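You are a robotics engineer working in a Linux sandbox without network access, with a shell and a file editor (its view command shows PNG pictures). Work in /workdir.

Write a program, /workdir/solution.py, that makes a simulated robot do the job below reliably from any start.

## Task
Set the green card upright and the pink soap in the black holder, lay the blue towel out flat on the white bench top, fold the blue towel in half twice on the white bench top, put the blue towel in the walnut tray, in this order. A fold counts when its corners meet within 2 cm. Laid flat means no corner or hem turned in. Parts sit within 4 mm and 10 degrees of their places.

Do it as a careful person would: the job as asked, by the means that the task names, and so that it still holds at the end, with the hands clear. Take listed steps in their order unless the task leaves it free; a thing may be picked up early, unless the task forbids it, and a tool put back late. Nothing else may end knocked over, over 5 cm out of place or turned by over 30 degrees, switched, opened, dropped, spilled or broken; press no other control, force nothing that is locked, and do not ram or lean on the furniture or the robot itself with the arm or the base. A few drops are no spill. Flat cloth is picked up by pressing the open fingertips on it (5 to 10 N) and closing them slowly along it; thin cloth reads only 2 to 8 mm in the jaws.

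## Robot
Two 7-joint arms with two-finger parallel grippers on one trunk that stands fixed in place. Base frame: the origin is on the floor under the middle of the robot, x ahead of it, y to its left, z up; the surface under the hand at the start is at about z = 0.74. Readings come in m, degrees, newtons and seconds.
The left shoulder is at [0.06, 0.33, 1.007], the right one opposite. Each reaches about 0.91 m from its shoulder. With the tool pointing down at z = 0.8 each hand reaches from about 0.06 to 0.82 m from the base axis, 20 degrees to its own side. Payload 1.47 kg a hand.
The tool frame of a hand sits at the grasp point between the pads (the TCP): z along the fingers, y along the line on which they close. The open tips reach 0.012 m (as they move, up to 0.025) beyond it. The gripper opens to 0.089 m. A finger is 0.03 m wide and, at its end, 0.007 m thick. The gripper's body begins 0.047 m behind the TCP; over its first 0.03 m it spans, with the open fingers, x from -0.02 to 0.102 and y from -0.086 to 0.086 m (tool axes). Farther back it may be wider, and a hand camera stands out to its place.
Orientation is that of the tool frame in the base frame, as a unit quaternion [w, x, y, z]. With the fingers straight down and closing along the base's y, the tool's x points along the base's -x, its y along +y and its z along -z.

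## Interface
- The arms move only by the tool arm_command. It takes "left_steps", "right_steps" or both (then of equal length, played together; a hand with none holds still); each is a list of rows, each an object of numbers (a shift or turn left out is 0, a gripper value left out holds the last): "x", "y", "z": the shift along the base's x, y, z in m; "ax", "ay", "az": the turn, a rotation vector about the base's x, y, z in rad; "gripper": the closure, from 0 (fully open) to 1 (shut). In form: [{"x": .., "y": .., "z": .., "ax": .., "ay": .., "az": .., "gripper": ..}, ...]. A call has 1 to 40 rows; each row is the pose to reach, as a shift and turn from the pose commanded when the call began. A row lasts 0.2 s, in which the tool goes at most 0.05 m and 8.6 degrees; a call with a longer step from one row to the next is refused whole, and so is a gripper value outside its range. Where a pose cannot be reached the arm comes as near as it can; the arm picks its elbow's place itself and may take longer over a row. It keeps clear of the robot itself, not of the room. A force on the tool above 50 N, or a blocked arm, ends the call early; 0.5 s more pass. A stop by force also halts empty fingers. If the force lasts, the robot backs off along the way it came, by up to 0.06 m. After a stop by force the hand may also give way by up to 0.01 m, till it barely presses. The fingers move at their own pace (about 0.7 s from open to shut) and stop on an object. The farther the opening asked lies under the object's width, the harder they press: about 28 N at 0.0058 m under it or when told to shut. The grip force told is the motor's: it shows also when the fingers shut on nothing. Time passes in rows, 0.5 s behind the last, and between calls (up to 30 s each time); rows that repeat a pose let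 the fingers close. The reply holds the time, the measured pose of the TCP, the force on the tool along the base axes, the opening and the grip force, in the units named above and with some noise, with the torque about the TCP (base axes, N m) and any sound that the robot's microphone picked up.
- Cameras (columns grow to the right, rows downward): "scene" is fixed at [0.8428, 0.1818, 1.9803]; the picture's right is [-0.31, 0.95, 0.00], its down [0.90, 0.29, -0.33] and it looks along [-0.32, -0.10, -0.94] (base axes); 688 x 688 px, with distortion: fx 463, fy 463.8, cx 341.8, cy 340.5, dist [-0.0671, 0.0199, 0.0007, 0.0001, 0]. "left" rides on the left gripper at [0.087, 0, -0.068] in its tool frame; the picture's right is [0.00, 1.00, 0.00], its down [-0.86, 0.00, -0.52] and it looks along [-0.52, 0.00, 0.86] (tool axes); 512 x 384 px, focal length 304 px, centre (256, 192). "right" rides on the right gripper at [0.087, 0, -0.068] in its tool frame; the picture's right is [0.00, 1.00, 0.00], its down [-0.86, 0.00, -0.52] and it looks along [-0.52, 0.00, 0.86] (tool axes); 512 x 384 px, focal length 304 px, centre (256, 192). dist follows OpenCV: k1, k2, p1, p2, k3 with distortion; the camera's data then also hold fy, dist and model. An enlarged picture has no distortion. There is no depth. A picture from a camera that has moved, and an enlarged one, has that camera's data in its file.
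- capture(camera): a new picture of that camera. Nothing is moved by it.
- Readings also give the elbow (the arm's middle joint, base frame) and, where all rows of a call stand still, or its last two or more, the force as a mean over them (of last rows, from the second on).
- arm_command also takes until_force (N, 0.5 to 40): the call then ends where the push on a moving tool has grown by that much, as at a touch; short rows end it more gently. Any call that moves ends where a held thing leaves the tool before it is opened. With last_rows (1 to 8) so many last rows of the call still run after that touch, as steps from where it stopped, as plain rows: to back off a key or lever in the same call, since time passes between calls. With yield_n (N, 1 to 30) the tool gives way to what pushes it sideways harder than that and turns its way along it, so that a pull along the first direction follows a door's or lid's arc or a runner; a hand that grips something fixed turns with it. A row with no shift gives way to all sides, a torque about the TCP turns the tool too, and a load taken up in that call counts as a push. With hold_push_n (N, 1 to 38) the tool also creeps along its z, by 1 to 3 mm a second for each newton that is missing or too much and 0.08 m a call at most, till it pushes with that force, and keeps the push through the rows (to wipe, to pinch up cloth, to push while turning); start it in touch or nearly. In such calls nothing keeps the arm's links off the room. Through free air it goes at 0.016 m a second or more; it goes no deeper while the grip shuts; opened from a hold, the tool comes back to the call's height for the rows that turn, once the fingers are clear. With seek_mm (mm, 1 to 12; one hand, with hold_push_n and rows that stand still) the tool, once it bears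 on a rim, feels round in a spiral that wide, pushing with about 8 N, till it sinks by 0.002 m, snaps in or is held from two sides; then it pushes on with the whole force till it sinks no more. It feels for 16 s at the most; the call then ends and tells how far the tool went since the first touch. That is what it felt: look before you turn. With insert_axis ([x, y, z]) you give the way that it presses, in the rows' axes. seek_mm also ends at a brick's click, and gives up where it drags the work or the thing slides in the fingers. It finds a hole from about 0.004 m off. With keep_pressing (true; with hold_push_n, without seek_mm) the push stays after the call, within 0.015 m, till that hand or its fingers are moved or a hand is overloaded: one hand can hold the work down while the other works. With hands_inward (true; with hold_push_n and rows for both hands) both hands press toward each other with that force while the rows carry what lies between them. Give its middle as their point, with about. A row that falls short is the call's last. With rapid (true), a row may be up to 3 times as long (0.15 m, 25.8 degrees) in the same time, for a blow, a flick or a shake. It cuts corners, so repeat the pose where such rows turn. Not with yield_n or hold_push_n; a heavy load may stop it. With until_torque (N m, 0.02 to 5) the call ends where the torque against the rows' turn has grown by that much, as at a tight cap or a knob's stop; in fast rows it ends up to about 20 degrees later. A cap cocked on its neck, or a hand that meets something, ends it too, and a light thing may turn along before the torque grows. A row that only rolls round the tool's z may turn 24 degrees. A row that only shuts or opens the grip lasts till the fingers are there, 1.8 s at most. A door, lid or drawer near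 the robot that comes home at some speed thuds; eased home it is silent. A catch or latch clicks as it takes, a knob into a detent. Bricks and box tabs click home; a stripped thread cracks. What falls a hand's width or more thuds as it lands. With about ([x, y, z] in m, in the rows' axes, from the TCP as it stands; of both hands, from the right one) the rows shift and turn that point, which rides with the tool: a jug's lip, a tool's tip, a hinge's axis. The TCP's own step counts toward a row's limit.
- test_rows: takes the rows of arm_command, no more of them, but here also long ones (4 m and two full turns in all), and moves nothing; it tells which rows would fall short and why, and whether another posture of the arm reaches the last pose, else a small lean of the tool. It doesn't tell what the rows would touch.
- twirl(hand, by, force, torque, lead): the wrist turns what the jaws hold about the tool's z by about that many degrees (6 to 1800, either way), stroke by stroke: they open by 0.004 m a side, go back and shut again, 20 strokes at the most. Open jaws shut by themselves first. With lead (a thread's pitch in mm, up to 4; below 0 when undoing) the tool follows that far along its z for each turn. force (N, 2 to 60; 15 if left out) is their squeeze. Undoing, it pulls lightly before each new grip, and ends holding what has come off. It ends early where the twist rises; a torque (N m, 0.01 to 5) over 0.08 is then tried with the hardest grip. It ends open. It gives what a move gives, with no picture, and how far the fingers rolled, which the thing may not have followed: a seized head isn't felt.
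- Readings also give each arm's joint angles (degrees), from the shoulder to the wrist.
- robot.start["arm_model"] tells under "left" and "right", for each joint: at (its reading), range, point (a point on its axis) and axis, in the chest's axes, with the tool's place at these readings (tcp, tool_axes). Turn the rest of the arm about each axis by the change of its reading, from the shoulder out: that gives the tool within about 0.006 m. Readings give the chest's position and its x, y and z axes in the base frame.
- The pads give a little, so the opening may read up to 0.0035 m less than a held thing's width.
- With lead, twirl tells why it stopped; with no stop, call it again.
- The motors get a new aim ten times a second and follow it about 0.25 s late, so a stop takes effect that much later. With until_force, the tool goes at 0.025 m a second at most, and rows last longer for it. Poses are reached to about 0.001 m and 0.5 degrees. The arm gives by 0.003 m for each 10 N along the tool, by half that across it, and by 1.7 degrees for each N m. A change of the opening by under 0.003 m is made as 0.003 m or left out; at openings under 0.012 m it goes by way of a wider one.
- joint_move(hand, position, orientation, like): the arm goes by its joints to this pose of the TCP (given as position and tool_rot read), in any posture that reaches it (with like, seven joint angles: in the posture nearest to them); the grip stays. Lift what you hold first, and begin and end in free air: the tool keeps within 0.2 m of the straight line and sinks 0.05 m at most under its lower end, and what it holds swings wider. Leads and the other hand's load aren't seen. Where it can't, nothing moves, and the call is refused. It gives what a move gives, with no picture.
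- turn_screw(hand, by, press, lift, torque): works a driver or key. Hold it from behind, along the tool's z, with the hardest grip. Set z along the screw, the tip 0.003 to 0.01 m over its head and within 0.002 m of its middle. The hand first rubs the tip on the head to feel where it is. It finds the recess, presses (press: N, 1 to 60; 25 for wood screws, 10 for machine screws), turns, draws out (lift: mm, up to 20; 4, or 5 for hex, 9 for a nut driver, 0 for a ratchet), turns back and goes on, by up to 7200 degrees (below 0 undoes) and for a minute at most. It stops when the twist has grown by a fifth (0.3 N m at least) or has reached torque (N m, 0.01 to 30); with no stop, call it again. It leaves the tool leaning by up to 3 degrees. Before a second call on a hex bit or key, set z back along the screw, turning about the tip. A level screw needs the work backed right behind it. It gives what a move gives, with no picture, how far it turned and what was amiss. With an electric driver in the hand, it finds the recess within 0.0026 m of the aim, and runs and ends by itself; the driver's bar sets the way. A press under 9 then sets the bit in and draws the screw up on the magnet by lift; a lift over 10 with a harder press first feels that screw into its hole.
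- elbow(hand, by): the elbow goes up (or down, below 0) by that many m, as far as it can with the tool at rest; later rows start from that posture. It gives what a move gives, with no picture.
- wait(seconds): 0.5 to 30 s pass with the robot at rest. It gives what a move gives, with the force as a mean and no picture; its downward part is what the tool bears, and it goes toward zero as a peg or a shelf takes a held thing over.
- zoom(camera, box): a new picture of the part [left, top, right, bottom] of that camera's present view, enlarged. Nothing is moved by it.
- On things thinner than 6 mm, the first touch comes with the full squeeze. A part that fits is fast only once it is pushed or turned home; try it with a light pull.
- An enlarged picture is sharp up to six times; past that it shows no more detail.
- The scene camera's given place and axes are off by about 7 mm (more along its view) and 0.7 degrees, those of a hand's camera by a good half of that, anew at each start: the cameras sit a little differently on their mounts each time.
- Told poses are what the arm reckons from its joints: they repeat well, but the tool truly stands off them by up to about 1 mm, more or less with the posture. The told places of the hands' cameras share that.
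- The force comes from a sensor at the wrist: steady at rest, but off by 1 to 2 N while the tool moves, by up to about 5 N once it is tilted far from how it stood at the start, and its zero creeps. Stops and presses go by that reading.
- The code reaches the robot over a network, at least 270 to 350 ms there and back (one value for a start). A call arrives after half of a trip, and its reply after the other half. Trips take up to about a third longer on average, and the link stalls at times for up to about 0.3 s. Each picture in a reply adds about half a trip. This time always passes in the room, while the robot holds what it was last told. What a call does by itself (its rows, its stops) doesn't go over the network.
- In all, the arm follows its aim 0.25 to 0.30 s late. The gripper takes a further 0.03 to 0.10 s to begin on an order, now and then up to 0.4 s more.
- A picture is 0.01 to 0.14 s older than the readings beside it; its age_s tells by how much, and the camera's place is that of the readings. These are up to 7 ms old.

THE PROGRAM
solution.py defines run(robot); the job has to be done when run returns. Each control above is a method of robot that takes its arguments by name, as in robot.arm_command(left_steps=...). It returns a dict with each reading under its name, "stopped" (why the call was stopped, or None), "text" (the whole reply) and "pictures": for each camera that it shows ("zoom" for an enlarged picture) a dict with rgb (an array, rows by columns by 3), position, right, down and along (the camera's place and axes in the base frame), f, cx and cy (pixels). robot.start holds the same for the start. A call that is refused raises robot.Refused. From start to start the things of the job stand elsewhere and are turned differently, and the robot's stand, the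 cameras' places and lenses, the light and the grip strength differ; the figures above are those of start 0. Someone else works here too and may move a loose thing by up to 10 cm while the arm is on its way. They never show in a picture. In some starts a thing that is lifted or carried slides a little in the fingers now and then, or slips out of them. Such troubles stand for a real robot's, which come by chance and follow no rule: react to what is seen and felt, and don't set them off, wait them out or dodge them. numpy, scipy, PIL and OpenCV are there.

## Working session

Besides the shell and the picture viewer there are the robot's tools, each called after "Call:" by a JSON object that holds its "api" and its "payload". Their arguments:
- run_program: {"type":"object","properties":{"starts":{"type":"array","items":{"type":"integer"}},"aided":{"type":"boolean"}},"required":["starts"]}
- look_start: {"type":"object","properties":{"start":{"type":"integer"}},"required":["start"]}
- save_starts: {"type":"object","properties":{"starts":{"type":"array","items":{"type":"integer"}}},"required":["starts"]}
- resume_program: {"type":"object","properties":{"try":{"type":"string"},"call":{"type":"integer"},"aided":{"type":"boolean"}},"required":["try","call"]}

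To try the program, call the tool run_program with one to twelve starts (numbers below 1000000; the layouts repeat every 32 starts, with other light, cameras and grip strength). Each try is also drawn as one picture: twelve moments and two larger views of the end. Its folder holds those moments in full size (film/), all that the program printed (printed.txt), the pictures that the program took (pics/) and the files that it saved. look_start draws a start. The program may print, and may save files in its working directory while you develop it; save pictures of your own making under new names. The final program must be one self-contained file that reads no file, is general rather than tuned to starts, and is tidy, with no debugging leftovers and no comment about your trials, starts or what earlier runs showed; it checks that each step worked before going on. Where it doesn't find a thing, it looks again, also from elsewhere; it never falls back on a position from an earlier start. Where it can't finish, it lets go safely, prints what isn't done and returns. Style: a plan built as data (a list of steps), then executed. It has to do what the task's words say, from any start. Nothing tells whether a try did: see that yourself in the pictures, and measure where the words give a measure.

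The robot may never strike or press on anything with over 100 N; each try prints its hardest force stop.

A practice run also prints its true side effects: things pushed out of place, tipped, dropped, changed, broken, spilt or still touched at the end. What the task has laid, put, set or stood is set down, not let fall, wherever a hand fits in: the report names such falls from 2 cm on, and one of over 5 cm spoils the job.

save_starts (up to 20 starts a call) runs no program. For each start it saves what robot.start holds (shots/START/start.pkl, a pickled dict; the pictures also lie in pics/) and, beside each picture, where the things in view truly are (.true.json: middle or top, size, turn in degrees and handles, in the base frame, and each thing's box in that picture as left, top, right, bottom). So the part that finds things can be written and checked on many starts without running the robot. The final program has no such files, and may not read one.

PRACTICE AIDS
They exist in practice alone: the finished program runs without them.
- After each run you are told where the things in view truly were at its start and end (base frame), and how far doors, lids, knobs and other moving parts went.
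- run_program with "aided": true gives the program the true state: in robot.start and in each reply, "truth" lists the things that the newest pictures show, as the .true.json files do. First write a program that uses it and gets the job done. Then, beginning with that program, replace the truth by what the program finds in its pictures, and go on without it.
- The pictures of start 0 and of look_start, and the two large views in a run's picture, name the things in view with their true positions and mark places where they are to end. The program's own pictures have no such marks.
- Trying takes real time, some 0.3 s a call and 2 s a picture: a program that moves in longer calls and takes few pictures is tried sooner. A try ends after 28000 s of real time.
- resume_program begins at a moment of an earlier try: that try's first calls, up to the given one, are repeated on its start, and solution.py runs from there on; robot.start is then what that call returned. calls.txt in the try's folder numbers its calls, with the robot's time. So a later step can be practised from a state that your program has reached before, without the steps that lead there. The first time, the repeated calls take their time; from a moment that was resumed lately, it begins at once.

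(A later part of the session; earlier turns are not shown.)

```bash
cd /workdir; cat src/k_plan.py; cat solution.py; cat dev.py
```

```text
# ---------------------------------------------------------------- the plan

PATIENCE = 3000.0   # the seconds after which the work is not begun anew


class Step(NamedTuple):
    words: str
    act: Callable
    check: Callable
    tries: int
    builds_on_last: bool = False
    lasts: Callable = None


def plan(fitter, spreader, folder):
    return [Step("get ready", fitter.station.prepare, fitter.station.ready, 3),
            Step("set the green card upright in the black holder", partial(fitter.place, CARD_PART),
                 partial(fitter.seated, CARD_PART), 20, lasts=partial(fitter.in_holder, CARD_PART)),
            Step("set the pink soap in the black holder", partial(fitter.place, SOAP_PART),
                 partial(fitter.seated, SOAP_PART), 20, lasts=partial(fitter.in_holder, SOAP_PART)),
            Step("lay the blue towel out flat", spreader.spread, spreader.lies_flat, 40),
            Step("fold the blue towel in half", folder.first_fold, folder.folded_once, 12, builds_on_last=True),
            Step("fold the blue towel in half again", folder.second_fold, folder.folded_twice, 10, builds_on_last=True),
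            Step("put the blue towel in the walnut tray", folder.put_away, folder.in_tray, 6, builds_on_last=True)]


def attempt(action):
    """What an action returns, or None where it went wrong."""
    try:
        return action()
    except Exception as trouble:
        log('TROUBLE', trouble if isinstance(trouble, Trouble) else traceback.format_exc())  # DEV
        print("trouble:", trouble)
        return None


def execute(steps, station, cloth):
    """Works through the steps, going back as far as a failure has undone them. Returns those that are left."""
    index, tries = 0, [0] * len(steps)
    index = dev_begin(station, cloth)  # DEV
    while index < len(steps) and tries[index] < steps[index].tries:
        step = steps[index]
        if station.rig.state["clock"] > PATIENCE and not step.builds_on_last:
            break
        tries[index] += 1
        dev_step(station, cloth, index, step)  # DEV
        attempt(step.act)
        attempt(cloth.put_down)
        attempt(station.survey)
        if attempt(step.check):
            index += 1
        else:
            log('FAILED', step.words)  # DEV
            while steps[index].builds_on_last and not attempt(steps[index - 1].check):
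                index -= 1
        index = next((i for i, done in enumerate(steps[:index]) if done.lasts and not attempt(done.lasts)), index)
    return steps[index:]


def run(robot):
    station = Station(robot)
    fitter, cloth = Fitter(station), Cloth(station)
    left = execute(plan(fitter, Spreader(cloth), Folder(cloth)), station, cloth)
    for action in (fitter.put_back, cloth.put_down, station.park):
        attempt(action)
    dev_end(station, cloth, left)  # DEV
    for step in left:
        print("not done:", step.words)
exec(open('/workdir/dev.py').read())
MAXT=950; MAXBACK=0
def V(z,lean,end=-10,shake=0,step=0.02):
    y=0.04+0.45*z
    up=[(0.045,0.06,-10),(y,z,lean)]+[(y+s*0.012,z,lean) for s in (1,-1)*shake]
    down=[(y+0.005,z-0.012,lean),(0.073,0.066,lean),(0.058,0.045,lean+3),(0.047,0.022,end)]
    return dict(name='z%.0f l%d e%d s%d'%(z*1000,lean,end,shake),up=up,down=down,step=step)
VS=[V(0.092,-38),V(0.11,-38),V(0.092,-52),V(0.11,-52),V(0.092,-38,shake=3),V(0.13,-45)]
GO=[False]
_c2=Rig.call
def _lim(self,control,**a):
    if not GO[0] and self.state['clock']>500: raise Stop()
    return _c2(self,control,**a)
Rig.call=_lim
def st3(F):
    F.rig.call('capture',camera='scene'); t=truth(F.rig,'blue towel'); C=np.array(t['own_corners']); R=rot2(F.cloth.yaw)
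    if not hasattr(F,'order'):
        o=np.argsort(C[:,2]); F.order=[o[0],3-o[0],o[0]^2,o[0]^1]
    o=F.order; return ((C[o[1:],:2]-C[o[0],:2])@R*1000).round().astype(int)
def exp(F):
    GO[0]=True; n=int(os.getcwd().split('start')[1]); room=Room(F.station); last=st3(F); log('EXP0',last.tolist())
    order=[(n+i*(1 if n//6%2 else -1))%6 for i in range(6)]
    for i,k in enumerate(order):
        v=VS[k]; aside=lambda t:t@Frame.level((0,-v['step'],0),0)
        try:
            hand,towel=F.take_crease(aside,v['down'])
            F.rig.go({hand:F.carrying(hand,F.cloth.holding[hand],towel,v['up'])},0.12); F.rig.call('capture',camera=hand)
            F.LAY=v['down']; F.lay(hand,aside(towel))
        except Trouble as e:
            log('EXPT',v['name'],e); attempt(F.cloth.put_down); continue
        now=st3(F); log('EXP',i,v['name'],hand[0],'|',last.tolist(),now.tolist(),'| sum',last[1,1]+last[0,1]-last[2,1],now[1,1]+now[0,1]-now[2,1],'d',(now-last).tolist()); last=now
    raise Stop()
Folder.even_out=exp
import glob, os, time, json
for _f in sorted(glob.glob('/workdir/src/*.py')):
    exec(compile(open(_f).read(), _f, 'exec'), globals())
np.set_printoptions(precision=4, suppress=True, linewidth=200)
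def truth(r, name):
    st = r.state if hasattr(r,'state') else r
    for t in st.get('truth') or []:
        if t['name']==name: return t
def proj(p, X):
    v=np.asarray(X)-p['position']; return np.array([p['cx']+p['f']*(v@p['right'])/(v@p['along']), p['cy']+p['f']*(v@p['down'])/(v@p['along'])])
def szoom(rig, X, half=0.25):
    p=rig.robot.start['pictures']['scene'] if 'scene' in rig.robot.start['pictures'] else None
    if p is None:
        p=rig.call('capture',camera='scene')['pictures']['scene']; rig.robot.start['pictures']['scene']=p
    u,w=proj(p,X); s=half*p['f']/((np.asarray(X)-p['position'])@p['along'])
    return rig.call('zoom',camera='scene',box=[int(max(u-s,0)),int(max(w-s,0)),int(min(u+s,688)),int(min(w+s,688))])
def log(*a):
    print(*a,file=open('log.txt','a'))
def show(rig, tag):
    s=rig.state
    log(f"[{s['clock']:.1f} rt{time.time()-T0:.0f}] {tag} {(s.get('stopped') or '')[:70]}", *[f"{h[0]}: p={rig.position(h).round(3)} F={rig.force(h)} o={rig.opening(h)}" for h in HANDS])
T0=time.time()

def xpinch(rig, poses, force=6, opening=0.04, n=2):
    rig.move({h:[p.but(z=max(p.position[2]+0.05,0.83),opening=opening),p] for h,p in poses.items()})
    P={h:p.but(z=0.748) for h,p in poses.items()}
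    rig.move({h:[p] for h,p in P.items()},speed=0.1)
    P={h:rig.pose(h) for h in poses}
    rig.play({h:[p]*3+[p.but(opening=o) for o in np.linspace(opening,0,n+1)[1:]] for h,p in P.items()},hold_push_n=force); show(rig,'pinched')
def near_heading(rig,h,pos,hd):
    az=rig.chain[h].azimuth(pos); return az+wrap(hd-az,180)
def park(rig):
    rig.move({'left':[Pose([0.25,0.55,1.0],45,opening=0.04)],'right':[Pose([0.25,-0.55,1.0],-45,opening=0.04)]})
def tc(rig):
    t=truth(rig,'blue towel'); C=np.array(t['own_corners']); log('  corners',C.tolist(),'open',t['lies_open'],'top',t['top_z'],'edges',np.linalg.norm(C-np.roll(C,-1,0),axis=1).round(3)); return C
def variant():
    n=int(open('/workdir/variant').read()); open('/workdir/variant','w').write(str(n+1)); log('variant',n); return n
def look(rig,half=0.3):
    c=truth(rig,'blue towel')['centre']; szoom(rig,c,half); return tc(rig)
def aside(rig,hands=HANDS):
    rig.move({h:[Pose([0.30,0.42*(1 if h=='left' else -1),0.95],rig.pose(h).heading,opening=0.04)] for h in hands})

def autolean(rig,h,p):
    d=np.asarray(p)-rig.chain[h].shoulder; r=np.linalg.norm(d[:2])
    for l in np.radians(np.arange(0,62,2)):
        if math.hypot(r-0.272*math.sin(l)-0.076*math.cos(l), d[2]+0.272*math.cos(l)-0.076*math.sin(l))<0.62: break
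    return unit(d[:2])*math.degrees(l)
def xfold(rig,src,dst,opening=0.04,inset=0.014,short=0.047,peak=0.35,zend=0.755,lean0=0):
    P={}; d={}
    for h in src:
        d[h]=unit(dst[h]-src[h]); p=at_height(src[h]+d[h]*inset,0.78)
        hd=near_heading(rig,h,p,angle_of(d[h])+90)
        P[h]=Pose(p,hd,direction(hd)*(lean0.get(h,0) if lean0 else 0))
    xpinch(rig,P,opening=opening)
    way={}
    for h in src:
        a=P[h].position[:2]; b=dst[h]-d[h]*short; L=np.linalg.norm(b-a)
        pts=[at_height(a+(b-a)*(0.5*(1-np.cos(t))/2+0.5*t/np.pi),0.745+(zend-0.745)*t/np.pi+peak*L*np.sin(t)) for t in np.linspace(0,np.pi,9)[1:]]
        way[h]=[P[h].but(position=q,lean=autolean(rig,h,q)) for q in pts]
    rig.move(way,speed=0.15); show(rig,'over'); look(rig,0.25)
    rig.move({h:[rig.pose(h).but(opening=0.04)]+[rig.pose(h).but(z=0.88,lean=autolean(rig,h,rig.pose(h).but(z=0.88).position))] for h in src},speed=0.2); show(rig,'released')
    aside(rig,list(src))
def epinch(rig,h,edge,d,force,opening,tilt,gap=0.003,z=0.752,sweep=0.0):
    p=at_height(edge+d*(opening/2-gap),z); P=Pose(p,near_heading(rig,h,p,angle_of(d)+90),d*tilt)
    rig.move({h:[P.but(z=0.81,opening=opening),P]})
    rig.play({h:[P]*4+[P.but(opening=opening*(1-s),shift=at_height(d*sweep*s,0)) for s in (0.33,0.67,1)]+[P.but(opening=0,shift=at_height(d*sweep,0))]},hold_push_n=force)
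    show(rig,f'pinch F{force} o{opening} t{tilt} g{gap} s{sweep}')
    return P
def fold2(rig,h,src,dst,mode,opening=0.05,F=10,short=0.06,peak=0.45,zend=0.775,endlean=0,inset=None):
    d=unit(dst-src)
    p=at_height(src+d*(inset if inset is not None else opening/2+0.002 if mode=='A' else 0.018),0.752)
    P=Pose(p,near_heading(rig,h,p,angle_of(d)+(90 if mode=='A' else 0)))
    rig.move({h:[P.but(z=0.83,opening=opening),P]})
    rig.play({h:[P]*4+[P.but(opening=opening*s) for s in (0.5,0)]},hold_push_n=F); show(rig,'pinched')
    a=p[:2]; b=dst-d*short; L=np.linalg.norm(b-a)
    ts=np.linspace(0,np.pi,9)[1:]
    pts=[at_height(a+(b-a)*(0.5*(1-np.cos(t))/2+0.5*t/np.pi),0.748+(zend-0.748)*t/np.pi+peak*L*np.sin(t)) for t in ts]
    rig.move({h:[P.but(position=q,lean=autolean(rig,h,q)-d*endlean*t/np.pi) for q,t in zip(pts,ts)]},speed=0.15); show(rig,'over'); rig.call('capture',camera=h); tc(rig)
    Q=rig.pose(h)
    rig.move({h:[Q.but(opening=0.06),Q.but(z=0.88,lean=autolean(rig,h,Q.but(z=0.88).position))]},speed=0.2)
    aside(rig,[h])

def hzoom(rig,h,X,half):
    A=rig.tool(h).axes; pos=rig.tool(h).origin+A@[0.087,0,-0.068]
    p=dict(position=pos,right=A@[0,1,0],down=A@[-0.857,0,-0.515],along=A@[-0.515,0,0.857],f=304,cx=256,cy=192)
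    u,w=proj(p,X); s=half*304/((np.asarray(X)-pos)@p['along'])
    u=np.clip(u,s,512-s); w=np.clip(w,0.75*s,384-0.75*s)
    return rig.call('zoom',camera=h,box=[int(u-s),int(w-0.75*s),int(u+s),int(w+0.75*s)])

def spread(C):
    return np.linalg.norm(C[:,None,:2]-C[None,:,:2],axis=2).max().round(4)
def press_close(rig,P,F,op):
    Q={h:rig.pose(h) for h in P}
    rig.play({h:[q]*5+[q.but(opening=op*s) for s in (0.75,0.5,0.25,0)] for h,q in Q.items()},hold_push_n=F); show(rig,'pinched')
def arc(a,b,z0,z1,peak,n=8):
    L=np.linalg.norm(b-a); ts=np.linspace(0,np.pi,n+1)[1:]
    return [at_height(a+(b-a)*(0.5*(1-np.cos(t))/2+0.5*t/np.pi),z0+(z1-z0)*t/np.pi+peak*L*np.sin(t)) for t in ts], ts/np.pi
def rot2(a): return np.array([[np.cos(np.radians(a)),-np.sin(np.radians(a))],[np.sin(np.radians(a)),np.cos(np.radians(a))]])
def offs(rig,ref):
    t=truth(rig,'blue towel'); C=np.array(t['own_corners'])[:,:2]; Q=np.array(t['corners'])[:,:2]
    E=Q-np.roll(Q,1,0); a=np.degrees(np.angle(np.sum(np.linalg.norm(E,axis=1)*np.exp(4j*np.arctan2(E[:,1],E[:,0]))))/4); a=ref+wrap(a-ref,90)
    o=(C-C.mean(0))@rot2(a)*1000
    log('  offs',o.round(0).astype(int).tolist(),'ang',round(a),'spread',spread(C),'open',t['lies_open'],'top',t['top_z'],'centre',t['centre']); return o
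def apinch(rig,P,d,op,w,F,n=8):
    Q={h:rig.pose(h) for h in P}; D={h:at_height(d[h] if isinstance(d,dict) else d,0) for h in P}
    rig.play({h:[q]*6+[q.but(opening=op-(op-w)*s,shift=D[h]*(op-w)*s/2) for s in np.linspace(0,1,n+1)[1:]]+[q.but(opening=0,shift=D[h]*(op-w)/2)] for h,q in Q.items()},hold_push_n=F); show(rig,'pinched')
def fit(rig,h,p): return p.but(lean=autolean(rig,h,p.position),opening=p.opening)
def home(rig,hands=HANDS):
    for h in hands:
        s=1 if h=='left' else -1
        P=Pose([0.30,0.52*s,1.0],38*s); q=rig.chain[h].solve(P.tcp,P.axes)
        x,y,z,w=Rotation.from_matrix(P.axes).as_quat()
        try: rig.call('joint_move',hand=h,position=P.tcp.tolist(),orientation=[w,x,y,z],like=np.degrees(q).tolist())
        except rig.robot.Refused as e: log('refused',e)
        log('home',h,rig.state['clock'],rig.joints(h),rig.state['stopped'])

import pickle, traceback
_call=Rig.call
def _counted(self,control,**a):
    r=_call(self,control,**a); self.n=getattr(self,'n',0)+1
    if control=='arm_command' and ('short' in r['text'] or 'not reach' in r['text']): log('   TEXT',self.n,r['text'][:300].replace('\n',' '))
    return r
Rig.call=_counted
SHAPES={s.name:s for s in (HOLDER,CARD,SOAP,TRAY)}
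def checkpoint(st,tag='',extra=None):
    n=st.rig.n; log(f'[{st.rig.state["clock"]:.0f} rt{time.time()-T0:.0f}] CK {n} {tag}')
    pickle.dump(dict(n=n,pics=st.pics,mount={h:(f.origin,f.axes) for h,f in st.eyes.mount.items()},cast=st.eyes.cast,offset=st.eyes.offset,low=st.bench.low,
        things={s.name:(f.origin,f.axes) for s,f in st.things.items()},held={h:(s.name,g.origin,g.axes) for h,(s,g) in st.held.items()},clutter=st.clutter,heap=st.heap,extra=extra,clock=st.rig.state['clock'],tcp=st.rig.tool('left').origin),open(f'ck_{n}.pkl','wb'))
def station(robot):
    if robot.start['clock']<0.01:
        st=_Station(robot); st.pics=robot.start['pictures']; st.extra=None; return st,True
    for f in sorted(glob.glob('/workdir/runs/*/ck_*.pkl'),reverse=True):
        if f.split('/')[3].split('_start')[1].split('_')[0]!=os.getcwd().split('_start')[1].split('_')[0]: continue
        d=pickle.load(open(f,'rb'))
        if (CK in f if CK else -0.6<robot.start['clock']-d['clock']<7 and np.linalg.norm(d['tcp']-robot.start['left_position'])<0.003): break
    else: raise Exception('no checkpoint %s'%robot.start['clock'])
    log('resumed',f)
    robot.start['pictures']=d['pics']; st=_Station(robot); st.gauged=set(HANDS); st.pics=d['pics']; st.rig.n=d['n']
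    st.eyes.mount={h:Frame(*v) for h,v in d['mount'].items()}; st.eyes.cast=d['cast']; st.eyes.offset=d['offset']; st.bench.low=d['low']
    st.things={SHAPES[n]:Frame(*v) for n,v in d['things'].items()}; st.held.update({h:(SHAPES[n],Frame(o,a)) for h,(n,o,a) in d['held'].items()})
    st.clutter=d['clutter']; st.heap=d['heap']; st.extra=d['extra']; return st,False
def load(run,n,cam=None):
    f=glob.glob(f'/workdir/runs/{run}/pics/{n:03d}_*.json'); f=[x for x in f if 'true' not in x][0]; p=json.load(open(f)); p['rgb']=cv2.imread(f[:-5]+'.png')[...,::-1]
    v=View(p); ck=sorted(glob.glob(f'/workdir/runs/{run}/ck_*.pkl')) or sorted(glob.glob(f'/workdir/runs/*_start{run.split("start")[1]}/ck_*.pkl'))
    if ck:
        d=pickle.load(open(ck[-1],'rb')); cam=cam or ('scene' if v.position[2]>1.6 else 'left'); v.cast=d['cast'][cam]
        v.position=v.position+(d['offset'][cam] if cam=='scene' else (v.axes@d['mount'][cam][1].T)@d['offset'][cam])
        v.bench=Bench.__new__(Bench); v.bench.low=d['low']
    return v
def dev_parts(F,hand,part,holder):
    T={t['name']:t for t in F.rig.state.get('truth') or []}; tool=F.rig.tool(hand); g=F.station.held[hand][1]
    if part.shape.name in T and HOLDER.name in T:
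< truncated lines 256-280 >
...dev_fold(F,tag):
    if tag=='down': F.rig.call('capture',camera=max(F.cloth.holding,key=lambda h:F.rig.position(h)[0]))
    t=truth(F.rig,'blue towel')
    if not t or 'own_corners' not in t: return
    C=np.array(t['own_corners']); R=rot2(F.cloth.yaw); Z=((C[:,2]-TOP)*1000).round().astype(int).tolist(); C=C[:,:2]
    if spread(C)>0.15:
        out=[]
        for a,b in((0,3),(1,2)):
            lo,hi=(a,b) if Z[a]<Z[b] else (b,a); out.append((((C[lo]@R)[1]),((C[hi]-C[lo])@R*1000).round().astype(int).tolist()))
        log(f'[{F.rig.state["clock"]:.0f} rt{time.time()-T0:.0f}]',tag,'top-base L,R',[o[1] for o in sorted(out,reverse=True)],'z',Z,'open',t['lies_open'])
    else:
        o=np.array(getattr(F,'order',np.argsort(Z))); log(f'[{F.rig.state["clock"]:.0f} rt{time.time()-T0:.0f}]',tag,'layers',((C[o]-C[o[0]])@R*1000).round().astype(int).tolist(),'z',np.array(Z)[o].tolist(),'#',o.tolist(),'SPREAD %.1f'%(spread(C)*1000),'open',t['lies_open'],'top',t['top_z'])
def dev_sheet(F,z,tag):
    K=F.sheet(z); T=np.array([k.tip for k in K]); log('  sides',(np.linalg.norm(T-np.roll(T,-1,0),axis=1)*1000).round(),'yaw %.0f'%F.yaw,T.mean(0).round(3)); dev_fold(F,tag)
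X=dict(sweep=0.021,op=0.05,F=8,inset=0.017,tilt=14,end=0,short=0.063,z=0.06,comb=None,nearer=0.005,ahead=0.02,peak=0.35,speed=0.16,first=[np.linspace(0.1, 0.7, 6)],legs=((0.8,0.9,1.0),(1.0,)),top=0.08,tgap=0.008,tF=10,ttilt=14,zc=0.09,lc=14,th=0.015,more=0,path=[(0.15,0.09,14),(0.07,0.09,14),(0,0.03,14)])
def vary(V):
    v=V[variant()%len(V)]; X.update(v); log(v)
def dev_side(F,hand='right'):
    rig=F.rig; t=truth(rig,'blue towel'); C=np.array(t['own_corners']).mean(0); way=direction(F.cloth.yaw)
    rig.travel({hand:Pose(at_height(C[:2]-across(way)*0.05+way*0.0,TOP+0.07),F.cloth.yaw,opening=0.089)})
    rig.call('capture',camera=hand); rig.rise([hand],TOP+0.14)

_Station=Station
def Station(robot): return station(robot)[0]
BEGIN=None; CK=None
def dev_begin(st,c):
    e=st.extra
    if isinstance(e,dict): c.centre,c.yaw=e['centre'],e['yaw']
    return BEGIN if BEGIN is not None else e['index'] if isinstance(e,dict) else 0
STOP_AT=None; MAXT=1500; MAXBACK=1; _seen=[]
def dev_step(st,c,index,step):
    checkpoint(st,'STEP %d %s'%(index,step.words[:34]),dict(index=index,centre=c.centre,yaw=c.yaw))
    _seen.append(index); back=sum(b<a for a,b in zip(_seen,_seen[1:]))
    if index==STOP_AT or back>MAXBACK or st.rig.state['clock']-st.rig.robot.start['clock']>MAXT: log('STOPPED'); raise Stop()
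_run=run
def run(robot):
    try: _run(robot)
    except Stop: pass
def dev_dump(F,tag,view,**k):
    d={a:getattr(view,a) for a in ('rgb','position','axes','focal','centre','dist','size','clear','cast')}
    pickle.dump(dict(view=d,truth=truth(F.rig,'blue towel'),yaw=F.cloth.yaw,**k),open(f'd_{F.rig.n:03d}_{tag}.pkl','wb'))
def dev_after(F,bases):
    if not truth(F.rig,'blue towel'): return
    for h,b in bases.items():
        if h==max(HANDS,key=lambda h:F.rig.position(h)[0]): dev_dump(F,h,F.eyes.look(h,F.station.level_points(b.tip-0.07,b.tip+0.07,2)),base=b.tip,edges=b.edges)
def dev_measure(F,tips):
    t=truth(F.rig,'blue towel')
    if not t: return
    if t['lies_open']>0.7: return log('  TRUE open',t['lies_open'],'top',t['top_z'])
    dev_fold(F,'TRUE')
def dev_end(st,c,left):
    log(f'[{st.rig.state["clock"]:.0f} rt{time.time()-T0:.0f}] END',[s.words for s in left])
def lay(rig,tag,order=None):
    t=truth(rig,'blue towel'); C=np.array(t['own_corners']); o=np.array(order if order is not None else np.argsort(C[:,2]))
    log(f'[{rig.state["clock"]:.0f} rt{time.time()-T0:.0f}]',tag,'base',(C[o[0],:2]*1000).round(1).tolist(),'rel',((C[o]-C[o[0]])[1:,:2]*1000).round().astype(int).tolist(),'z',((C[o,2]-TOP)*1000).round().astype(int).tolist(),'SPREAD %.1f'%(spread(C)*1000),'top',t['top_z'])
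    return C[o]
class Stop(BaseException): pass
def dev_over(F,bases):
    rig=F.rig
    if not truth(rig,'blue towel'): return
    far=max(F.cloth.holding,key=lambda h:rig.position(h)[0]); rig.call('capture',camera=far)
    C=np.array(truth(rig,'blue towel')['own_corners']); R=rot2(F.cloth.yaw); o=np.argsort(C[:,2])
    if spread(C)<0.15:
        log('  OVER rel',((C[o]-C[o[0]])[1:,:2]@R*1000).round().astype(int).tolist(),'z',((C[o,2]-TOP)*1000).round().astype(int).tolist(),'hands',[((rig.position(h)-C[o[0]])[:2]@R*1000).round().astype(int).tolist() for h in (far,other(far))],"seen",((bases[far].tip-C[o[0],:2])@R*1000).round().tolist(),'base',(C[o[0],:2]*1000).round().tolist(),[rig.opening(h) for h in (far,other(far))])
def fold2_only(robot):
    st,_=station(robot); c=Cloth(st); dev_begin(st,c); F=Folder(c); F.second_fold(); lay(st.rig,'LANDED'); return F
def dev_film(F):
    if X.get('film'): F.rig.call('capture',camera=max(HANDS,key=lambda h:F.rig.position(h)[0]))
def dev_release(F,starts):
    rig=F.rig
    if not X.get('rel'): return
    P={h:rig.pose(h) for h in HANDS}; way=at_height(unit(sum(P[h].position-starts[h].position for h in HANDS)[:2]),0)
    rig.play({h:[p.but(way*f+UP*u,opening=o) for f,u,o in X['rel']] for h,p in P.items()}); F.cloth.holding.clear(); rig.rise(HANDS,TOP+0.14)
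def quick2(robot):
    st,_=station(robot); c=Cloth(st); dev_begin(st,c); F=Folder(c); F.second_fold(); lay(st.rig,'LANDED'); return F
def nudge(rig,h,C,d,F,op,tilt,inx=0.025,gap=0.004,n=4):
    # left finger's inner face `gap` beyond the top layer's edge
    P=Pose(at_height(C[3,:2]+(-inx,gap-op/2),TOP+0.026),0,(0,-tilt),opening=op)
    rig.travel({h:P},TOP+0.06)
    rig.play({h:[P]*3+[P.but((0,d*s/2,0),opening=op-d*s) for s in np.linspace(0,1,n+1)[1:]]+[P.but((0,d/2,0))]},hold_push_n=F); show(rig,'nudged')
    rig.call('capture',camera=h); lay(rig,'held',[3,0,1,2])
    rig.rise([h],TOP+0.09,0.08); rig.call('capture',camera=h); return lay(rig,f'F{F} d{d} op{op} tilt{tilt}',[3,0,1,2])
def worm(rig,h,C,d,F,op,inx=0.025,inset=0.012,n=5):
    P=Pose(at_height(C[3,:2]+(-inx,-inset-op/2),TOP+0.018),0,opening=op)
    rig.travel({h:P},TOP+0.06); S=np.linspace(0,1,n+1)[1:]
    rig.play({h:[P]*4+[P.but((0,d*s/2,0),opening=op-d*s) for s in S]+[P.but((0,d/2+d*s/2,0),opening=op-d+d*s) for s in S]+[P.but((0,d,0))]},hold_push_n=F); show(rig,'wormed')
    rig.call('capture',camera=h); lay(rig,'held',[3,0,1,2])
    rig.rise([h],TOP+0.09,0.08); rig.call('capture',camera=h); return lay(rig,f'worm F{F} d{d} op{op}',[3,0,1,2])
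def tug(rig,h,C,d,F,op,inx=0.022,inset=0.01,z=0.04,n=4):
    P=Pose(at_height(C[3,:2]+(-inx,-inset-op/2),TOP+0.018),0,opening=op)
    rig.travel({h:P},TOP+0.06); S=np.linspace(0,1,n+1)[1:]
    rig.play({h:[P]*4+[P.but(opening=op-op*s) for s in S]},hold_push_n=F); show(rig,'pinched')
    rig.go({h:[P.but(z=TOP+z),P.but((0,d,0),z=TOP+z),P.but((0,d,0),z=TOP+0.028)]},0.05)
    rig.call('capture',camera=h); lay(rig,'held',[3,0,1,2])
    Q=rig.pose(h); rig.play({h:[Q.but((0,op*s/2,0),opening=0.008+op*s) for s in S]})
    rig.rise([h],TOP+0.09,0.08); rig.call('capture',camera=h); return lay(rig,f'tug F{F} d{d} op{op}',[3,0,1,2])
def dev_layers(c,camera,view,corner,z,top,outer):
    t=truth(c.rig,'blue towel'); R=rot2(c.yaw); P=np.vstack([top,outer]); est=((outer-top)@R*1000).round().astype(int).tolist()
    d={a:getattr(view,a) for a in ('rgb','position','axes','focal','centre','dist','size','clear','cast')}
    pickle.dump(dict(view=d,truth=t,yaw=c.yaw,base=corner.tip,inward=corner.inward,z=z),open(f'l_{c.rig.n:03d}_{camera}.pkl','wb'))
    if not t or 'own_corners' not in t: return log('  layers',c.rig.n,camera,'est',est,'%.1f'%(spread(P)*1000))
    C=np.array(t['own_corners']); C=C[np.linalg.norm(C[:,:2]-corner.tip,axis=1)<0.1]; C=C[np.argsort(C[:,2])]
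    if len(C): log('  layers',c.rig.n,camera,'est',est,'%.1f'%(spread(P)*1000),'| true',((C[1:,:2]-C[0,:2])@R*1000).round().astype(int).tolist(),'SPREAD %.1f'%(spread(C)*1000),'top err',((top-C[-1,:2])@R*1000).round().astype(int).tolist())
def held_id(c,hand):
    C,_=dev_truth(c); return int(np.linalg.norm(C-c.rig.position(hand),axis=1).argmin())
def dev_trail(c,O,tag):
    C,op=dev_truth(c)
    if C is None: return
    h,=c.holding; a=held_id(c,h); p=c.rig.position(h)[:2]; out=[]
    for name,i in (('D',a^1),('B',3-a),('C',a^2)):
        near=[k for k in O.corners if np.linalg.norm(k.tip-C[i,:2])<0.018]
        out.append('%s r%.2f z%2.0f in%3.0f %s'%(name,np.linalg.norm(C[i,:2]-p),(C[i,2]-TOP)*1000,1000*np.linalg.norm(O.border-C[i,:2],axis=1).min(),'dbt%4.1f'%near[0].doubt if near else '  -    '))
    log('  TRAIL',c.rig.n,tag,h[0],'#%d'%a,'open %.2f'%op,'q3 %.0f'%c.rig.joints(h)[2],' | '.join(out))
def dev_held(c):
    if not truth(c.rig,'blue towel') and not getattr(c.rig,'aided',False): return
    c.rig.call('capture',camera='scene'); C,_=dev_truth(c)
    if C is None: return
    log('  HELD',*['%s #%d d%.0f o%.1f'%(h[0],held_id(c,h),1000*np.linalg.norm(C-c.rig.position(h),axis=1).min(),1000*c.rig.opening(h)) for h in c.holding])
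def flat_only(robot):
    st=_Station(robot); st.pics=robot.start['pictures']; st.rig.aided=True; st.prepare(); c=Cloth(st); S=Spreader(c)
    try: execute2([Step("flat",S.spread,S.lies_flat,12)],st,c)
    except Stop: pass
def execute2(steps,st,c):
    left=execute(steps,st,c); dev_end(st,c,left)
def dev_held(c):
    if not AIDED: return
    c.rig.call('capture',camera='scene'); C,_=dev_truth(c)
    if C is None: return
    log('  HELD',*['%s #%d d%.0f o%.1f'%(h[0],held_id(c,h),1000*np.linalg.norm(C-c.rig.position(h),axis=1).min(),1000*c.rig.opening(h)) for h in c.holding])
def run(robot):
    global AIDED
    AIDED='truth' in robot.start
    try: _run(robot)
    except Stop: pass
Rig.n=0
def shape4(F):
    o,K=F.cloth.sheet(TOP+0.018); T=np.array([k.tip for k in K]); log('  sides',(np.linalg.norm(T-np.roll(T,-1,0),axis=1)*1000).round(),'filled %.3f'%(o.area/cv2.contourArea(T.astype(np.float32)))); dev_fold(F,'TRUE'); F.rig.call('zoom',camera='scene',box=F.eyes.box('scene',F.station.level_points(T.mean(0)-0.15,T.mean(0)+0.15,2))) if hasattr(F.eyes,'box') else None
def one_hand(robot,hand,d,spring=0.058,z=0.06,twist=0,shift=0.0):
    st,_=station(robot); c=Cloth(st); dev_begin(st,c); F=Folder(c); rig=st.rig
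    nl,nr,fr,fl=c.sheet(TOP+0.01)[1]; way=across(direction(c.yaw)); hem=unit(nr.tip-fr.tip); inward=across(-hem)
    mk=lambda k: Pinch(k.tip+d*hem+0.017*inward,hem,tilt=14*inward,height=0.017,sweep=0.021*inward)
    facing=c.approach(hand,mk(fr))[1]; c.hover({hand:mk(fr)},{hand:facing})
    k=c.close_look(hand,fr,TOP+0.008) or fr
    c.pinch({hand:mk(k)},{hand:facing}); S={hand:rig.pose(hand)}
    base=fl.moved(k.tip-fr.tip+way*0.005); h2=unit(nl.tip-fl.tip)
    aim=lambda b:{hand:at_height(b.tip+(d-0.002+shift)*h2+spring*across(h2),TOP+z)}
    rig.go(F.arch(S,aim(base),np.linspace(0.1,0.7,6),14*way),0.12)
    base=c.close_look(hand,base,TOP+0.01,0.05) or base
    rig.go(F.arch(S,aim(base),(0.8,0.9,1.0),14*way),0.08); dev_fold(F,'over'); szoom(rig,at_height(base.tip,TOP),0.2)
    c.let_go([hand]); c.centre=c.centre+way*WIDTH/4; shape4(F); return F
def held_towel(robot):
    st,_=station(robot); c=Cloth(st); S=Spreader(c); rig=st.rig; S.choose_site()
    yaw=c.edge.__func__.__get__(c)() if False else None
    c.holding.update(left=0,right=0); yaw=c.edge()[1]
    for h in HANDS: c.holding[h]=0 if abs(wrap(rig.pose(h).heading-yaw+90*SIDE[h]))<90 else 180
    log('holding',c.holding,c.edge()); return st,c,S
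def both(rig):
    for h in HANDS: rig.call('capture',camera=h)
def landed(robot):
    st,_=station(robot); c=Cloth(st); dev_begin(st,c); c.centre=np.array(truth(st.rig,'blue towel')['centre'][:2]) if truth(st.rig,'blue towel') else None; F=Folder(c)
    return st,c,F
def state2(F,tag):
    rig=F.rig; rig.call('capture',camera='scene'); t=truth(rig,'blue towel'); C=np.array(t['own_corners']); R=rot2(F.cloth.yaw)
    if not hasattr(F,'order'): F.order=np.argsort(C[:,2])
    o=F.order; log(f'[{rig.state["clock"]:.0f}]',tag,((C[o[1:],:2]-C[o[0],:2])@R*1000).round().astype(int).tolist(),'base',(C[o[0],:2]@R*1000).round().astype(int).tolist(),'z',((C[o,2]-TOP)*1000).round().astype(int).tolist(),'SPREAD %.1f'%(spread(C)*1000),'top',t['top_z'])
def iron(F,hand,corner,z,x0,x1,inx,op=0.0,speed=0.06,lean=0):
    rig=F.rig; along=direction(F.cloth.yaw); way=across(along); p=lambda x:corner.tip-inx*along-x*way
    pin=Pinch(p(x0),-along,op,height=z,tilt=lean*way); fac=F.cloth.approach(hand,pin)[1]; a=F.cloth.pose_for(hand,pin,fac); b=F.cloth.pose_for(hand,Pinch(p(x1),-along,op,height=z,tilt=lean*way),fac)
    rig.travel({hand:a},TOP+0.08); rig.go({hand:[b]},speed); rig.rise([hand],TOP+0.09)
def midfold(F,hands):
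    c=F.cloth; rig=F.rig; nl,nr,fr,fl=[k.tip for k in c.sheet(TOP+0.01)[1]]
    t=truth(rig,'blue towel'); C=np.array(t['own_corners'])[:,:2]; err=C.mean(0)-(fl+fr)/2; way=unit(fl-fr); along=-across(way); err=way*(err@way)
    far=(fl+fr)/2+err; near=(nl+nr)/2+err; near=far+along*((near-far)@along); log('err',err*1000,'near off',((nl+nr)/2+err-near)@way*1000)
    Z=np.array(t['own_corners'])[:,2]; y=C@way; R_=np.argsort(y)[:2]; L_=np.argsort(y)[2:]; R_=R_[np.argsort(-Z[R_])]; L_=L_[np.argsort(Z[L_])]; F.order=np.r_[R_,L_]
    if len(hands)==2: pins={hands[0]:Pinch(near+X['dn']*along+X['off']*way,along,X['op'],X['F'],tilt=X['nl']*along,height=0.014),hands[1]:Pinch(far-X['df']*along+X['off']*way,-along,X['op'],X['F'],height=0.014)}
    else: pins={hands[0]:Pinch(near+X['dn']*along+X['off']*way,-along,X['op'],X['F'],height=0.014)}
    fac={h:c.approach(h,p)[1] for h,p in pins.items()}; c.hover(pins,fac); c.pinch(pins,fac)
    S={h:rig.pose(h) for h in pins}
    P=lambda st:{h:[rig.leaning(h,S[h].but(at_height(way*y,0),z=TOP+z,lean=pins[h].tilt+l*way),along) for y,z,l in st] for h in S}
    rig.go(P(X['up']),0.1); show(rig,'up'); state2(F,'hang')
    rig.go(P(X['lay']),0.08); state2(F,'down'); rig.call('capture',camera=hands[-1])
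    c.let_go(list(S),0.06,-X['rs']*at_height(way,0)); state2(F,'LANDED')
def settle(F,stops,back):
    hand,towel=F.take_crease(); path=partial(F.carrying,hand,F.cloth.holding[hand]); bed=towel@Frame.level((0,-back,0),0)
    F.rig.go({hand:path(towel,stops[0])},0.12); state2(F,'  lifted'); F.rig.go({hand:path(bed,stops[1])},0.08); state2(F,'  down'); F.spread_crease(hand,bed); state2(F,'settled')
def dev_state(F,tag):
    t=truth(F.rig,'blue towel')
    if not t or 'own_corners' not in t: return log('  ',tag)
    dev_fold(F,tag)
def dev_gap(F,top,outer,lowest,seen):
    t=truth(F.rig,'blue towel'); R=rot2(F.cloth.yaw)
    if not t or 'own_corners' not in t: return log('  GAP %.1f'%(F.gap*1000),'seen' if seen else 'kept',((lowest-top)@R*1000).round().tolist())
    C=np.array(t['own_corners']); C=C[np.argsort(C[:,2])]
    log('  GAP %.1f'%(F.gap*1000),'TRUE %.1f'%(spread(C)*1000),'seen' if seen else 'kept','base err',((lowest-C[0,:2])@R*1000).round().astype(int).tolist(),'top err',((top-C[-1,:2])@R*1000).round().astype(int).tolist(),'outer err',(((outer@R).max(0)-(C[:,:2]@R).max(0))*1000).round().astype(int).tolist(),((C[1:,:2]-C[0,:2])@R*1000).round().astype(int).tolist())
```

```bash
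cd /workdir; ls runs/122_start101 runs/122_start101/pics | head -30; ls runs/122_start101/pics | grep -c true; tail -3 runs/122_start101/calls.txt; stat -c '%y %n' runs/122_start101/pics/000_scene.png runs/122_start101/calls.txt; for d in runs/142_*; do grep -o '^\[[0-9]* rt[0-9]*\]' $d/log.txt | tail -1; done; for d in runs/13[5-9]_* ; do echo $d $(grep -o '^\[[0-9]* rt[0-9]*\]' $d/log.txt | tail -1); done | awk 'NR%4==0'; cat src/g_parts.py
```

```text
runs/122_start101:
calls.txt
film
film.png
pics
printed.txt
solution.py

runs/122_start101/pics:
000_left.json
000_left.png
000_right.json
000_right.png
000_scene.json
000_scene.png
004_scene.json
004_scene.png
005_zoom.json
005_zoom.png
006_zoom.json
006_zoom.png
008_left.json
008_left.png
012_right.json
012_right.png
015_zoom.json
015_zoom.png
016_zoom.json
016_zoom.png
019_zoom.json
0
385 978.8 s zoom
386 979.5 s zoom
387 980.1 s zoom
1970-01-01 00:00:00.000000000 +0000 runs/122_start101/pics/000_scene.png
1970-01-01 00:00:00.000000000 +0000 runs/122_start101/calls.txt
[1033 rt850]
[1008 rt1452]
[610 rt804]
[1044 rt1510]
[1065 rt1399]
[941 rt1307]
[1052 rt1376]
[967 rt1028]
[969 rt1537]
[987 rt1369]
[970 rt662]
[1045 rt1514]
runs/136_start71 [574 rt1232]
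runs/136_start78 [869 rt1922]
runs/136_start93 [1387 rt3372]
runs/137_start112 [825 rt1423]
runs/137_start72 [867 rt1476]
runs/137_start93 [886 rt1576]
runs/138_start132 [936 rt1707]
runs/138_start143 [327 rt464]
runs/138_start150 [621 rt991]
runs/139_start166 [478 rt727]
runs/139_start171 [1026 rt1820]
runs/139_start176 [703 rt1138]


# ---------------------------------------------------------------- the card and the soap

class Part:
    """A thing that goes into the holder, and how it is handled."""

    def __init__(self, shape, seat, sink, leeway, grasp_height, turns, spare, slant):
        self.shape, self.seat, self.sink, self.leeway = shape, seat, sink, leeway
        self.grasp_height, self.turns, self.spare, self.slant = grasp_height, turns, spare, slant

    def width(self, turn_by):
        return self.shape.size[0 if turn_by % 180 else 1]


CARD_PART = Part(CARD, Holder.SLOT, sink=0.014, leeway=(0.0025, 0.004, 0.005), grasp_height=0.039,
                 turns=(0, 180), spare=0.02, slant=4.5)
SOAP_PART = Part(SOAP, Holder.RECESS, sink=0.0055, leeway=(0.004, 0.008, 0.006), grasp_height=0.0035,
                 turns=(90, 270, 0, 180), spare=0.013, slant=30.0)


class Fitter:
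    """Sets parts into the holder."""

    def __init__(self, station):
        self.station, self.rig, self.eyes = station, station.rig, station.eyes
        self.trued, self.depth_error, self.span = {}, 0.0, 0.0
        self.taken_from, self.off_middle = None, 0.0

    def choose_hand(self, part):
        if self.station.held:
            return next(iter(self.station.held))
        places = [self.station.where(shape).outward(UP * part.grasp_height) for shape in (part.shape, HOLDER)]
        return min(HANDS, key=lambda h: max(self.rig.chain[h].overreach(place, np.zeros(2)) for place in places))

    def awkwardness(self, hand, pose, opening, obstacles):
        roll = abs(self.rig.roll(hand, pose))
        return roll / 180 + 5 * (roll > 170) + 1000 * max(0.0, 0.006 - pose.clearance(obstacles, opening))

    def grasp(self, hand, part, frame):
        """The best pose in which to take a part, and by how much it is turned against the part."""
        obstacles = self.station.obstacles([part.shape]) if part.shape is SOAP else []
        options = []
        for turn_by in part.turns:
            opening = part.width(turn_by) + part.spare
            pose = Pose(frame.outward(UP * part.grasp_height), frame.yaw + turn_by, opening=opening)
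            line = direction(pose.heading)
            slant = np.clip(self.rig.leaning(hand, pose).lean @ across(line), -part.slant, part.slant)
            pose = self.rig.leaning(hand, pose.but(lean=slant * across(line), opening=opening), line)
            uneven = opening * abs(pose.axes[2, 1])
            cost = self.awkwardness(hand, pose, opening, obstacles) + 2 * (turn_by not in part.turns[:2]) + 500 * uneven
            options.append((cost, turn_by, pose.but(UP * max(0.0, uneven / 2 - 0.003), opening=opening)))
        return min(options, key=lambda option: option[:2])[1:]

    def take(self, hand, part, lift=0.03):
        """Grips and lifts a part. Returns whether this grasp will do for setting it in."""
        def hover(frame):
            height = max(frame.origin[2] + part.shape.size[2] + 0.03, TOP + 0.09)
            return self.grasp(hand, part, frame)[1].but(z=height, opening=0.075)

        frame = self.station.home_in(hand, part.shape, hover)
        (turn_by, pose), unloaded = self.grasp(hand, part, frame), self.rig.force(hand)[2]
        above = pose.but(z=frame.origin[2] + part.shape.size[2] + 0.008, opening=pose.opening)
        self.rig.go({hand: self.rig.route(hand, above.but(z=self.rig.position(hand)[2], opening=pose.opening), 0) + [above]}, 0.12)
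        if self.rig.move({hand: [pose]}, 0.025, until_force=6):
            raise Trouble(f"the fingers met something beside the {part.shape.name}")
        self.rig.play({hand: [pose.but(opening=part.width(turn_by) + gap) for gap in (0.009, 0.005)]
                       + [pose.but(opening=max(0.0, part.width(turn_by) - 0.008))] * 3})
        upright = Pose(UP * (pose.position[2] - frame.origin[2]), turn_by,
                       (pose.lean @ direction(pose.heading)) * direction(turn_by))
        self.station.held[hand], self.depth_error = (part.shape, upright.tool.inverse()), 0.0
        self.taken_from, self.span = (part, frame), part.width(turn_by)
        self.measure_grip(hand, part)
        if part.shape is SOAP:
            self.depth_error = self.station.held[hand][1].origin[2] - upright.tool.inverse().origin[2]
            self.station.held[hand] = part.shape, upright.tool.inverse()
        self.rig.go({hand: [pose.but(UP * min(lift, 0.016))] + [self.rig.leaning(hand, pose.but(UP * lift))] * 3}, 0.06)
        log('  load', part.shape.name, round(unloaded - self.rig.force(hand)[2], 1), 'lean', pose.lean.round(), hand)  # DEV
        if unloaded - self.rig.force(hand)[2] > 1.5 and part.shape is CARD:
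            self.press(hand, pose, 3.5)
            self.release(hand, part, frame)
            raise Trouble("the card does not come free of what it stands in")
        del self.station.things[part.shape]
        return turn_by in part.turns[:2]

    def lose(self, hand, part):
        """Opens the empty fingers and takes them up."""
        del self.station.held[hand]
        self.station.things.pop(part.shape, None)
        self.rig.grip({hand: part.width(0) + part.spare})
        self.rig.rise([hand], TOP + 0.11)
        raise Trouble(f"the {part.shape.name} is not in the hand")

    def measure_grip(self, hand, part):
        """Sees anew how a part sits between the fingers."""
        if self.rig.opening(hand) < self.span - 0.006:
            self.lose(hand, part)
        tool = self.rig.tool(hand)
        expected = tool @ self.station.held[hand][1]
        view = self.eyes.look(hand, part.shape.corners(expected, 0.012))
        if part.shape is SOAP:
            view.clear[:] = 1
        frame, share = part.shape.fit(view, expected, part.shape.colour(view), (0.004, 0.004, 0.002, 0.02, 0.02, 0.005))
        log('in hand', share, (tool.inverse() @ frame).origin * 1000, np.degrees(turn_vector(expected.axes.T @ frame.axes)))  # DEV
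        if not np.any(part.shape.colour(view) > 0.5):
            self.lose(hand, part)
        if share < 0.3:
            if part.shape is SOAP:
                self.put_back()
            raise Trouble(f"the {part.shape.name} does not sit well in the hand")
        self.station.held[hand] = part.shape, Frame(-UP * self.depth_error, np.eye(3)) @ tool.inverse() @ frame

    def holding_at(self, hand, frame):
        """The pose of the hand that puts the held part there."""
        return Pose.of(frame @ self.station.held[hand][1].inverse())

    def seat(self, hand, part, holder):
        """The held part's frame in its seat, the way round that suits the hand."""
        def cost(frame):
            pose = self.holding_at(hand, frame)
            return self.awkwardness(hand, pose, 0.0, []) + 2 * (part.shape is SOAP and direction(pose.heading) @ holder.axes[:2, 1] > 0)

        return min((holder @ Frame.level(part.seat, yaw) for yaw in (0, 180)), key=cost)

    def press(self, hand, pose, force):
        """Goes slowly to just under a pose, or till the push has grown by that force. Returns how far above the pose it ends."""
        self.rig.move({hand: [pose.but(UP * -0.002)]}, 0.008, until_force=force)
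        log('lowered', force, (self.rig.position(hand) - pose.position) * 1000, self.rig.force(hand), str(self.rig.state['stopped'])[:20])  # DEV
        return self.rig.position(hand)[2] - pose.position[2]

    def lower(self, hand, pose, height):
        """Lowers a held part, gently from that height above a pose on. Returns how far above the pose it ends."""
        now, start = self.rig.pose(hand), pose.but(UP * height)
        top = max(now.position[2], start.position[2])
        self.rig.go({hand: [now.but(z=top), start.but(z=top), start, start]}, 0.08)
        self.rig.go({hand: [start]})
        return self.press(hand, pose, 3.5)

    def insert_card(self, hand, seat):
        """Feels for the slot with one corner of the tilted card, then rights the card into it. Returns whether it went home."""
        def pose(end, y, z, tilt=8.0):
            corner = np.array([end * CARD.size[0] / 2, 0.0, 0.0])
            pivot = Frame(corner + (0.0, y, z), turn((0.0, math.radians(end * tilt), 0.0)))
            return self.holding_at(hand, seat @ pivot @ Frame.level(-corner, 0))

        def strain(end):
            return self.rig.chain[hand].overreach(pose(end, 0.0, 0.0).position, pose(end, 0.0, 0.0).lean)

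        near, sink = np.sign(self.station.held[hand][1].axes[0, 0]), CARD_PART.sink
        end = min((near, -near), key=strain)
        rim = sink + self.lower(hand, pose(end, 0.005, sink - 0.002), 0.02) - 0.002
        for y in 0.0008 * np.array([0, 1, -1, 2, -2, 3, -3, 4, -4]):
            if self.lower(hand, pose(end, y, rim - 0.005), 0.008) < 0.001:
                return any(self.press(hand, pose(end, y, rim - sink, 0.0), force) < 0.003 for force in (3.5, 9.0))
        return False

    def insert_soap(self, hand, seat):
        """Tries round the seat; where the soap's rounded edge is already past the rim, a push takes it home. Returns whether."""
        for offset in [(0, 0), (1, 0), (-1, 0), (0, 1), (0, -1), (1, 1), (-1, -1), (1, -1), (-1, 1)]:
            pose = self.holding_at(hand, seat @ Frame.level(at_height(offset, 0.0) * 0.0016, 0))
            left = self.lower(hand, pose, SOAP_PART.sink + 0.004)
            if left < 0.002 or left < SOAP_PART.sink and self.press(hand, pose, 10.0) < 0.003:
                return True
        return False

    def release(self, hand, part, frame):
        pose, width = self.rig.pose(hand), self.rig.opening(hand)
        self.rig.play({hand: [pose.but(opening=width + share * part.spare) for share in (0.3, 0.6, 1.0, 1.0)]})
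        del self.station.held[hand]
        self.station.things[part.shape] = frame
        self.rig.go({hand: [self.rig.leaning(hand, pose.but(z=TOP + 0.11))]}, 0.12)

    def set_down(self, hand, part, frame):
        pose = self.holding_at(hand, frame)
        self.rig.travel({hand: pose.but(UP * 0.03)}, TOP + 0.13)
        self.lower(hand, pose, part.sink + 0.001)
        self.release(hand, part, frame)

    def set_aside(self, hand, part):
        """Puts a held part down where the hand can take it from any side."""
        yaw = (self.rig.tool(hand) @ self.station.held[hand][1]).yaw
        self.set_down(hand, part, Frame.level(at_height(self.station.free_spots(hand, 0.1)[0], TOP), yaw))

    def put_back(self):
        """Returns a part that is still in a hand to where it was taken."""
        for hand in list(self.station.held):
            self.set_down(hand, *self.taken_from)

    def true_up(self, hand):
        """Corrects the hand camera's distance from the fingertips by what two opposite views of the holder disagree in."""
        line, distances = unit(Eyes.FINGERTIPS.mean(0) - self.eyes.mount[hand].origin), []
        for swing in (0, 35, -35):
            places, drifts = [], []
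            for roll in (-80, 80) if self.rig.roll(hand, self.rig.pose(hand)) < 0 else (80, -80):
                def hover(at):
                    heading = self.rig.chain[hand].azimuth(at.origin) + roll + swing
                    return self.rig.leaning(hand, Pose(at_height(at.origin, TOP + 0.11), heading, opening=MAX_OPENING))

                places.append(self.station.home_in(hand, HOLDER, hover).outward(Holder.RECESS))
                ray, shift = places[-1] - self.station.last_view.position, self.rig.tool(hand).axes @ line
                drifts.append(shift - ray * shift[2] / ray[2])
            gap, drift = places[1] - places[0], drifts[0] - drifts[1]
            distance = gap @ drift / (drift @ drift)
            log('true up', distance * 1000, (distance * drift - gap) * 1000)  # DEV
            if abs(distance) < 0.0055 and np.linalg.norm(distance * drift - gap) < 0.004:
                break
            distances.append(distance)
        else:
            distance = np.clip(np.median(distances), -0.0055, 0.0055)
        self.eyes.offset[hand] = self.eyes.offset[hand] + distance * line
        self.trued[hand] = distance

    def slide_card(self, hand):
        """Shifts the card along the slot by as much as it was seen to be off."""
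        seat = self.station.things[HOLDER] @ Frame.level(Holder.SLOT, 0)
        error, self.off_middle = self.off_middle * seat.axes[:, 0], 0.0
        self.take(hand, CARD_PART, lift=0.004)
        self.lower(hand, self.rig.pose(hand).but(-error - UP * 0.004), 0.004)
        self.release(hand, CARD_PART, seat)

    def place(self, part):
        if any(load is not part.shape for load, _ in self.station.held.values()):
            self.put_back()
        hand = self.choose_hand(part)
        if hand not in self.station.held:
            if hand not in self.trued:
                self.true_up(hand)
            if part.shape is CARD and self.in_holder(part):
                return self.slide_card(hand)
            if not self.take(hand, part):
                self.set_aside(hand, part)
                self.take(hand, part)
        insert = self.insert_card if part.shape is CARD else self.insert_soap
        for _ in range(2):
            holder = self.station.home_in(hand, HOLDER, lambda at: self.holding_at(hand, self.seat(hand, part, at)).but(z=TOP + 0.1))
            self.measure_grip(hand, part)
            dev_parts(self, hand, part, holder)  # DEV
            seat = self.seat(hand, part, holder)
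            if insert(hand, seat):
                return self.release(hand, part, seat)
            self.rig.go({hand: [self.rig.pose(hand).but(z=TOP + 0.1)]}, 0.08)
        raise Trouble(f"the {part.shape.name} does not go into the holder")

    def in_holder(self, part):
        return self.station.level(part.shape) == TOP + part.seat[2]

    def seated(self, part):
        """Whether a hand's camera shows the part in its seat."""
        station, hand = self.station, self.choose_hand(part)
        if station.held or not self.in_holder(part):
            return False

        def hover(holder):
            poses = [Pose(at_height(holder.outward(part.seat), TOP + 0.125), holder.yaw + turn_by, opening=MAX_OPENING)
                     for turn_by in (-90, -65, -115)]
            return self.rig.leaning(hand, next(p for p in poses if abs(self.rig.roll(hand, p)) < 168))

        seat = station.home_in(hand, HOLDER, hover) @ Frame.level(part.seat, 0)
        view = self.eyes.look(hand, part.shape.corners(seat, 0.02))
        shape, play = (SLOTTED_CARD, 0.02) if part.shape is CARD else (SUNK_SOAP, 0.003)
        frame, share = shape.fit(view, seat, shape.colour(view), (0.01, 0.003, 0.002, play, 0.03, 0.1))
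        middle = seat.inward(frame.outward(UP * shape.bounds[1, 2] / 2)) - UP * shape.bounds[1, 2] / 2
        middle[2] += 0.8 * self.trued.get(hand, 0.0)   # that correction holds for places, not for heights
        log('seated', part.shape.name, share, middle * 1000, frame.tilt, wrap(frame.yaw - seat.yaw))  # DEV
        if share < 0.5:
            del station.things[part.shape]
            return False
        station.things[part.shape] = Frame.level(at_height(frame.origin, seat.origin[2]), frame.yaw)
        self.off_middle = middle[0]
        return np.all(np.abs(middle) < part.leeway) and frame.tilt < 7.5 and abs(wrap(frame.yaw - seat.yaw)) < 7
```

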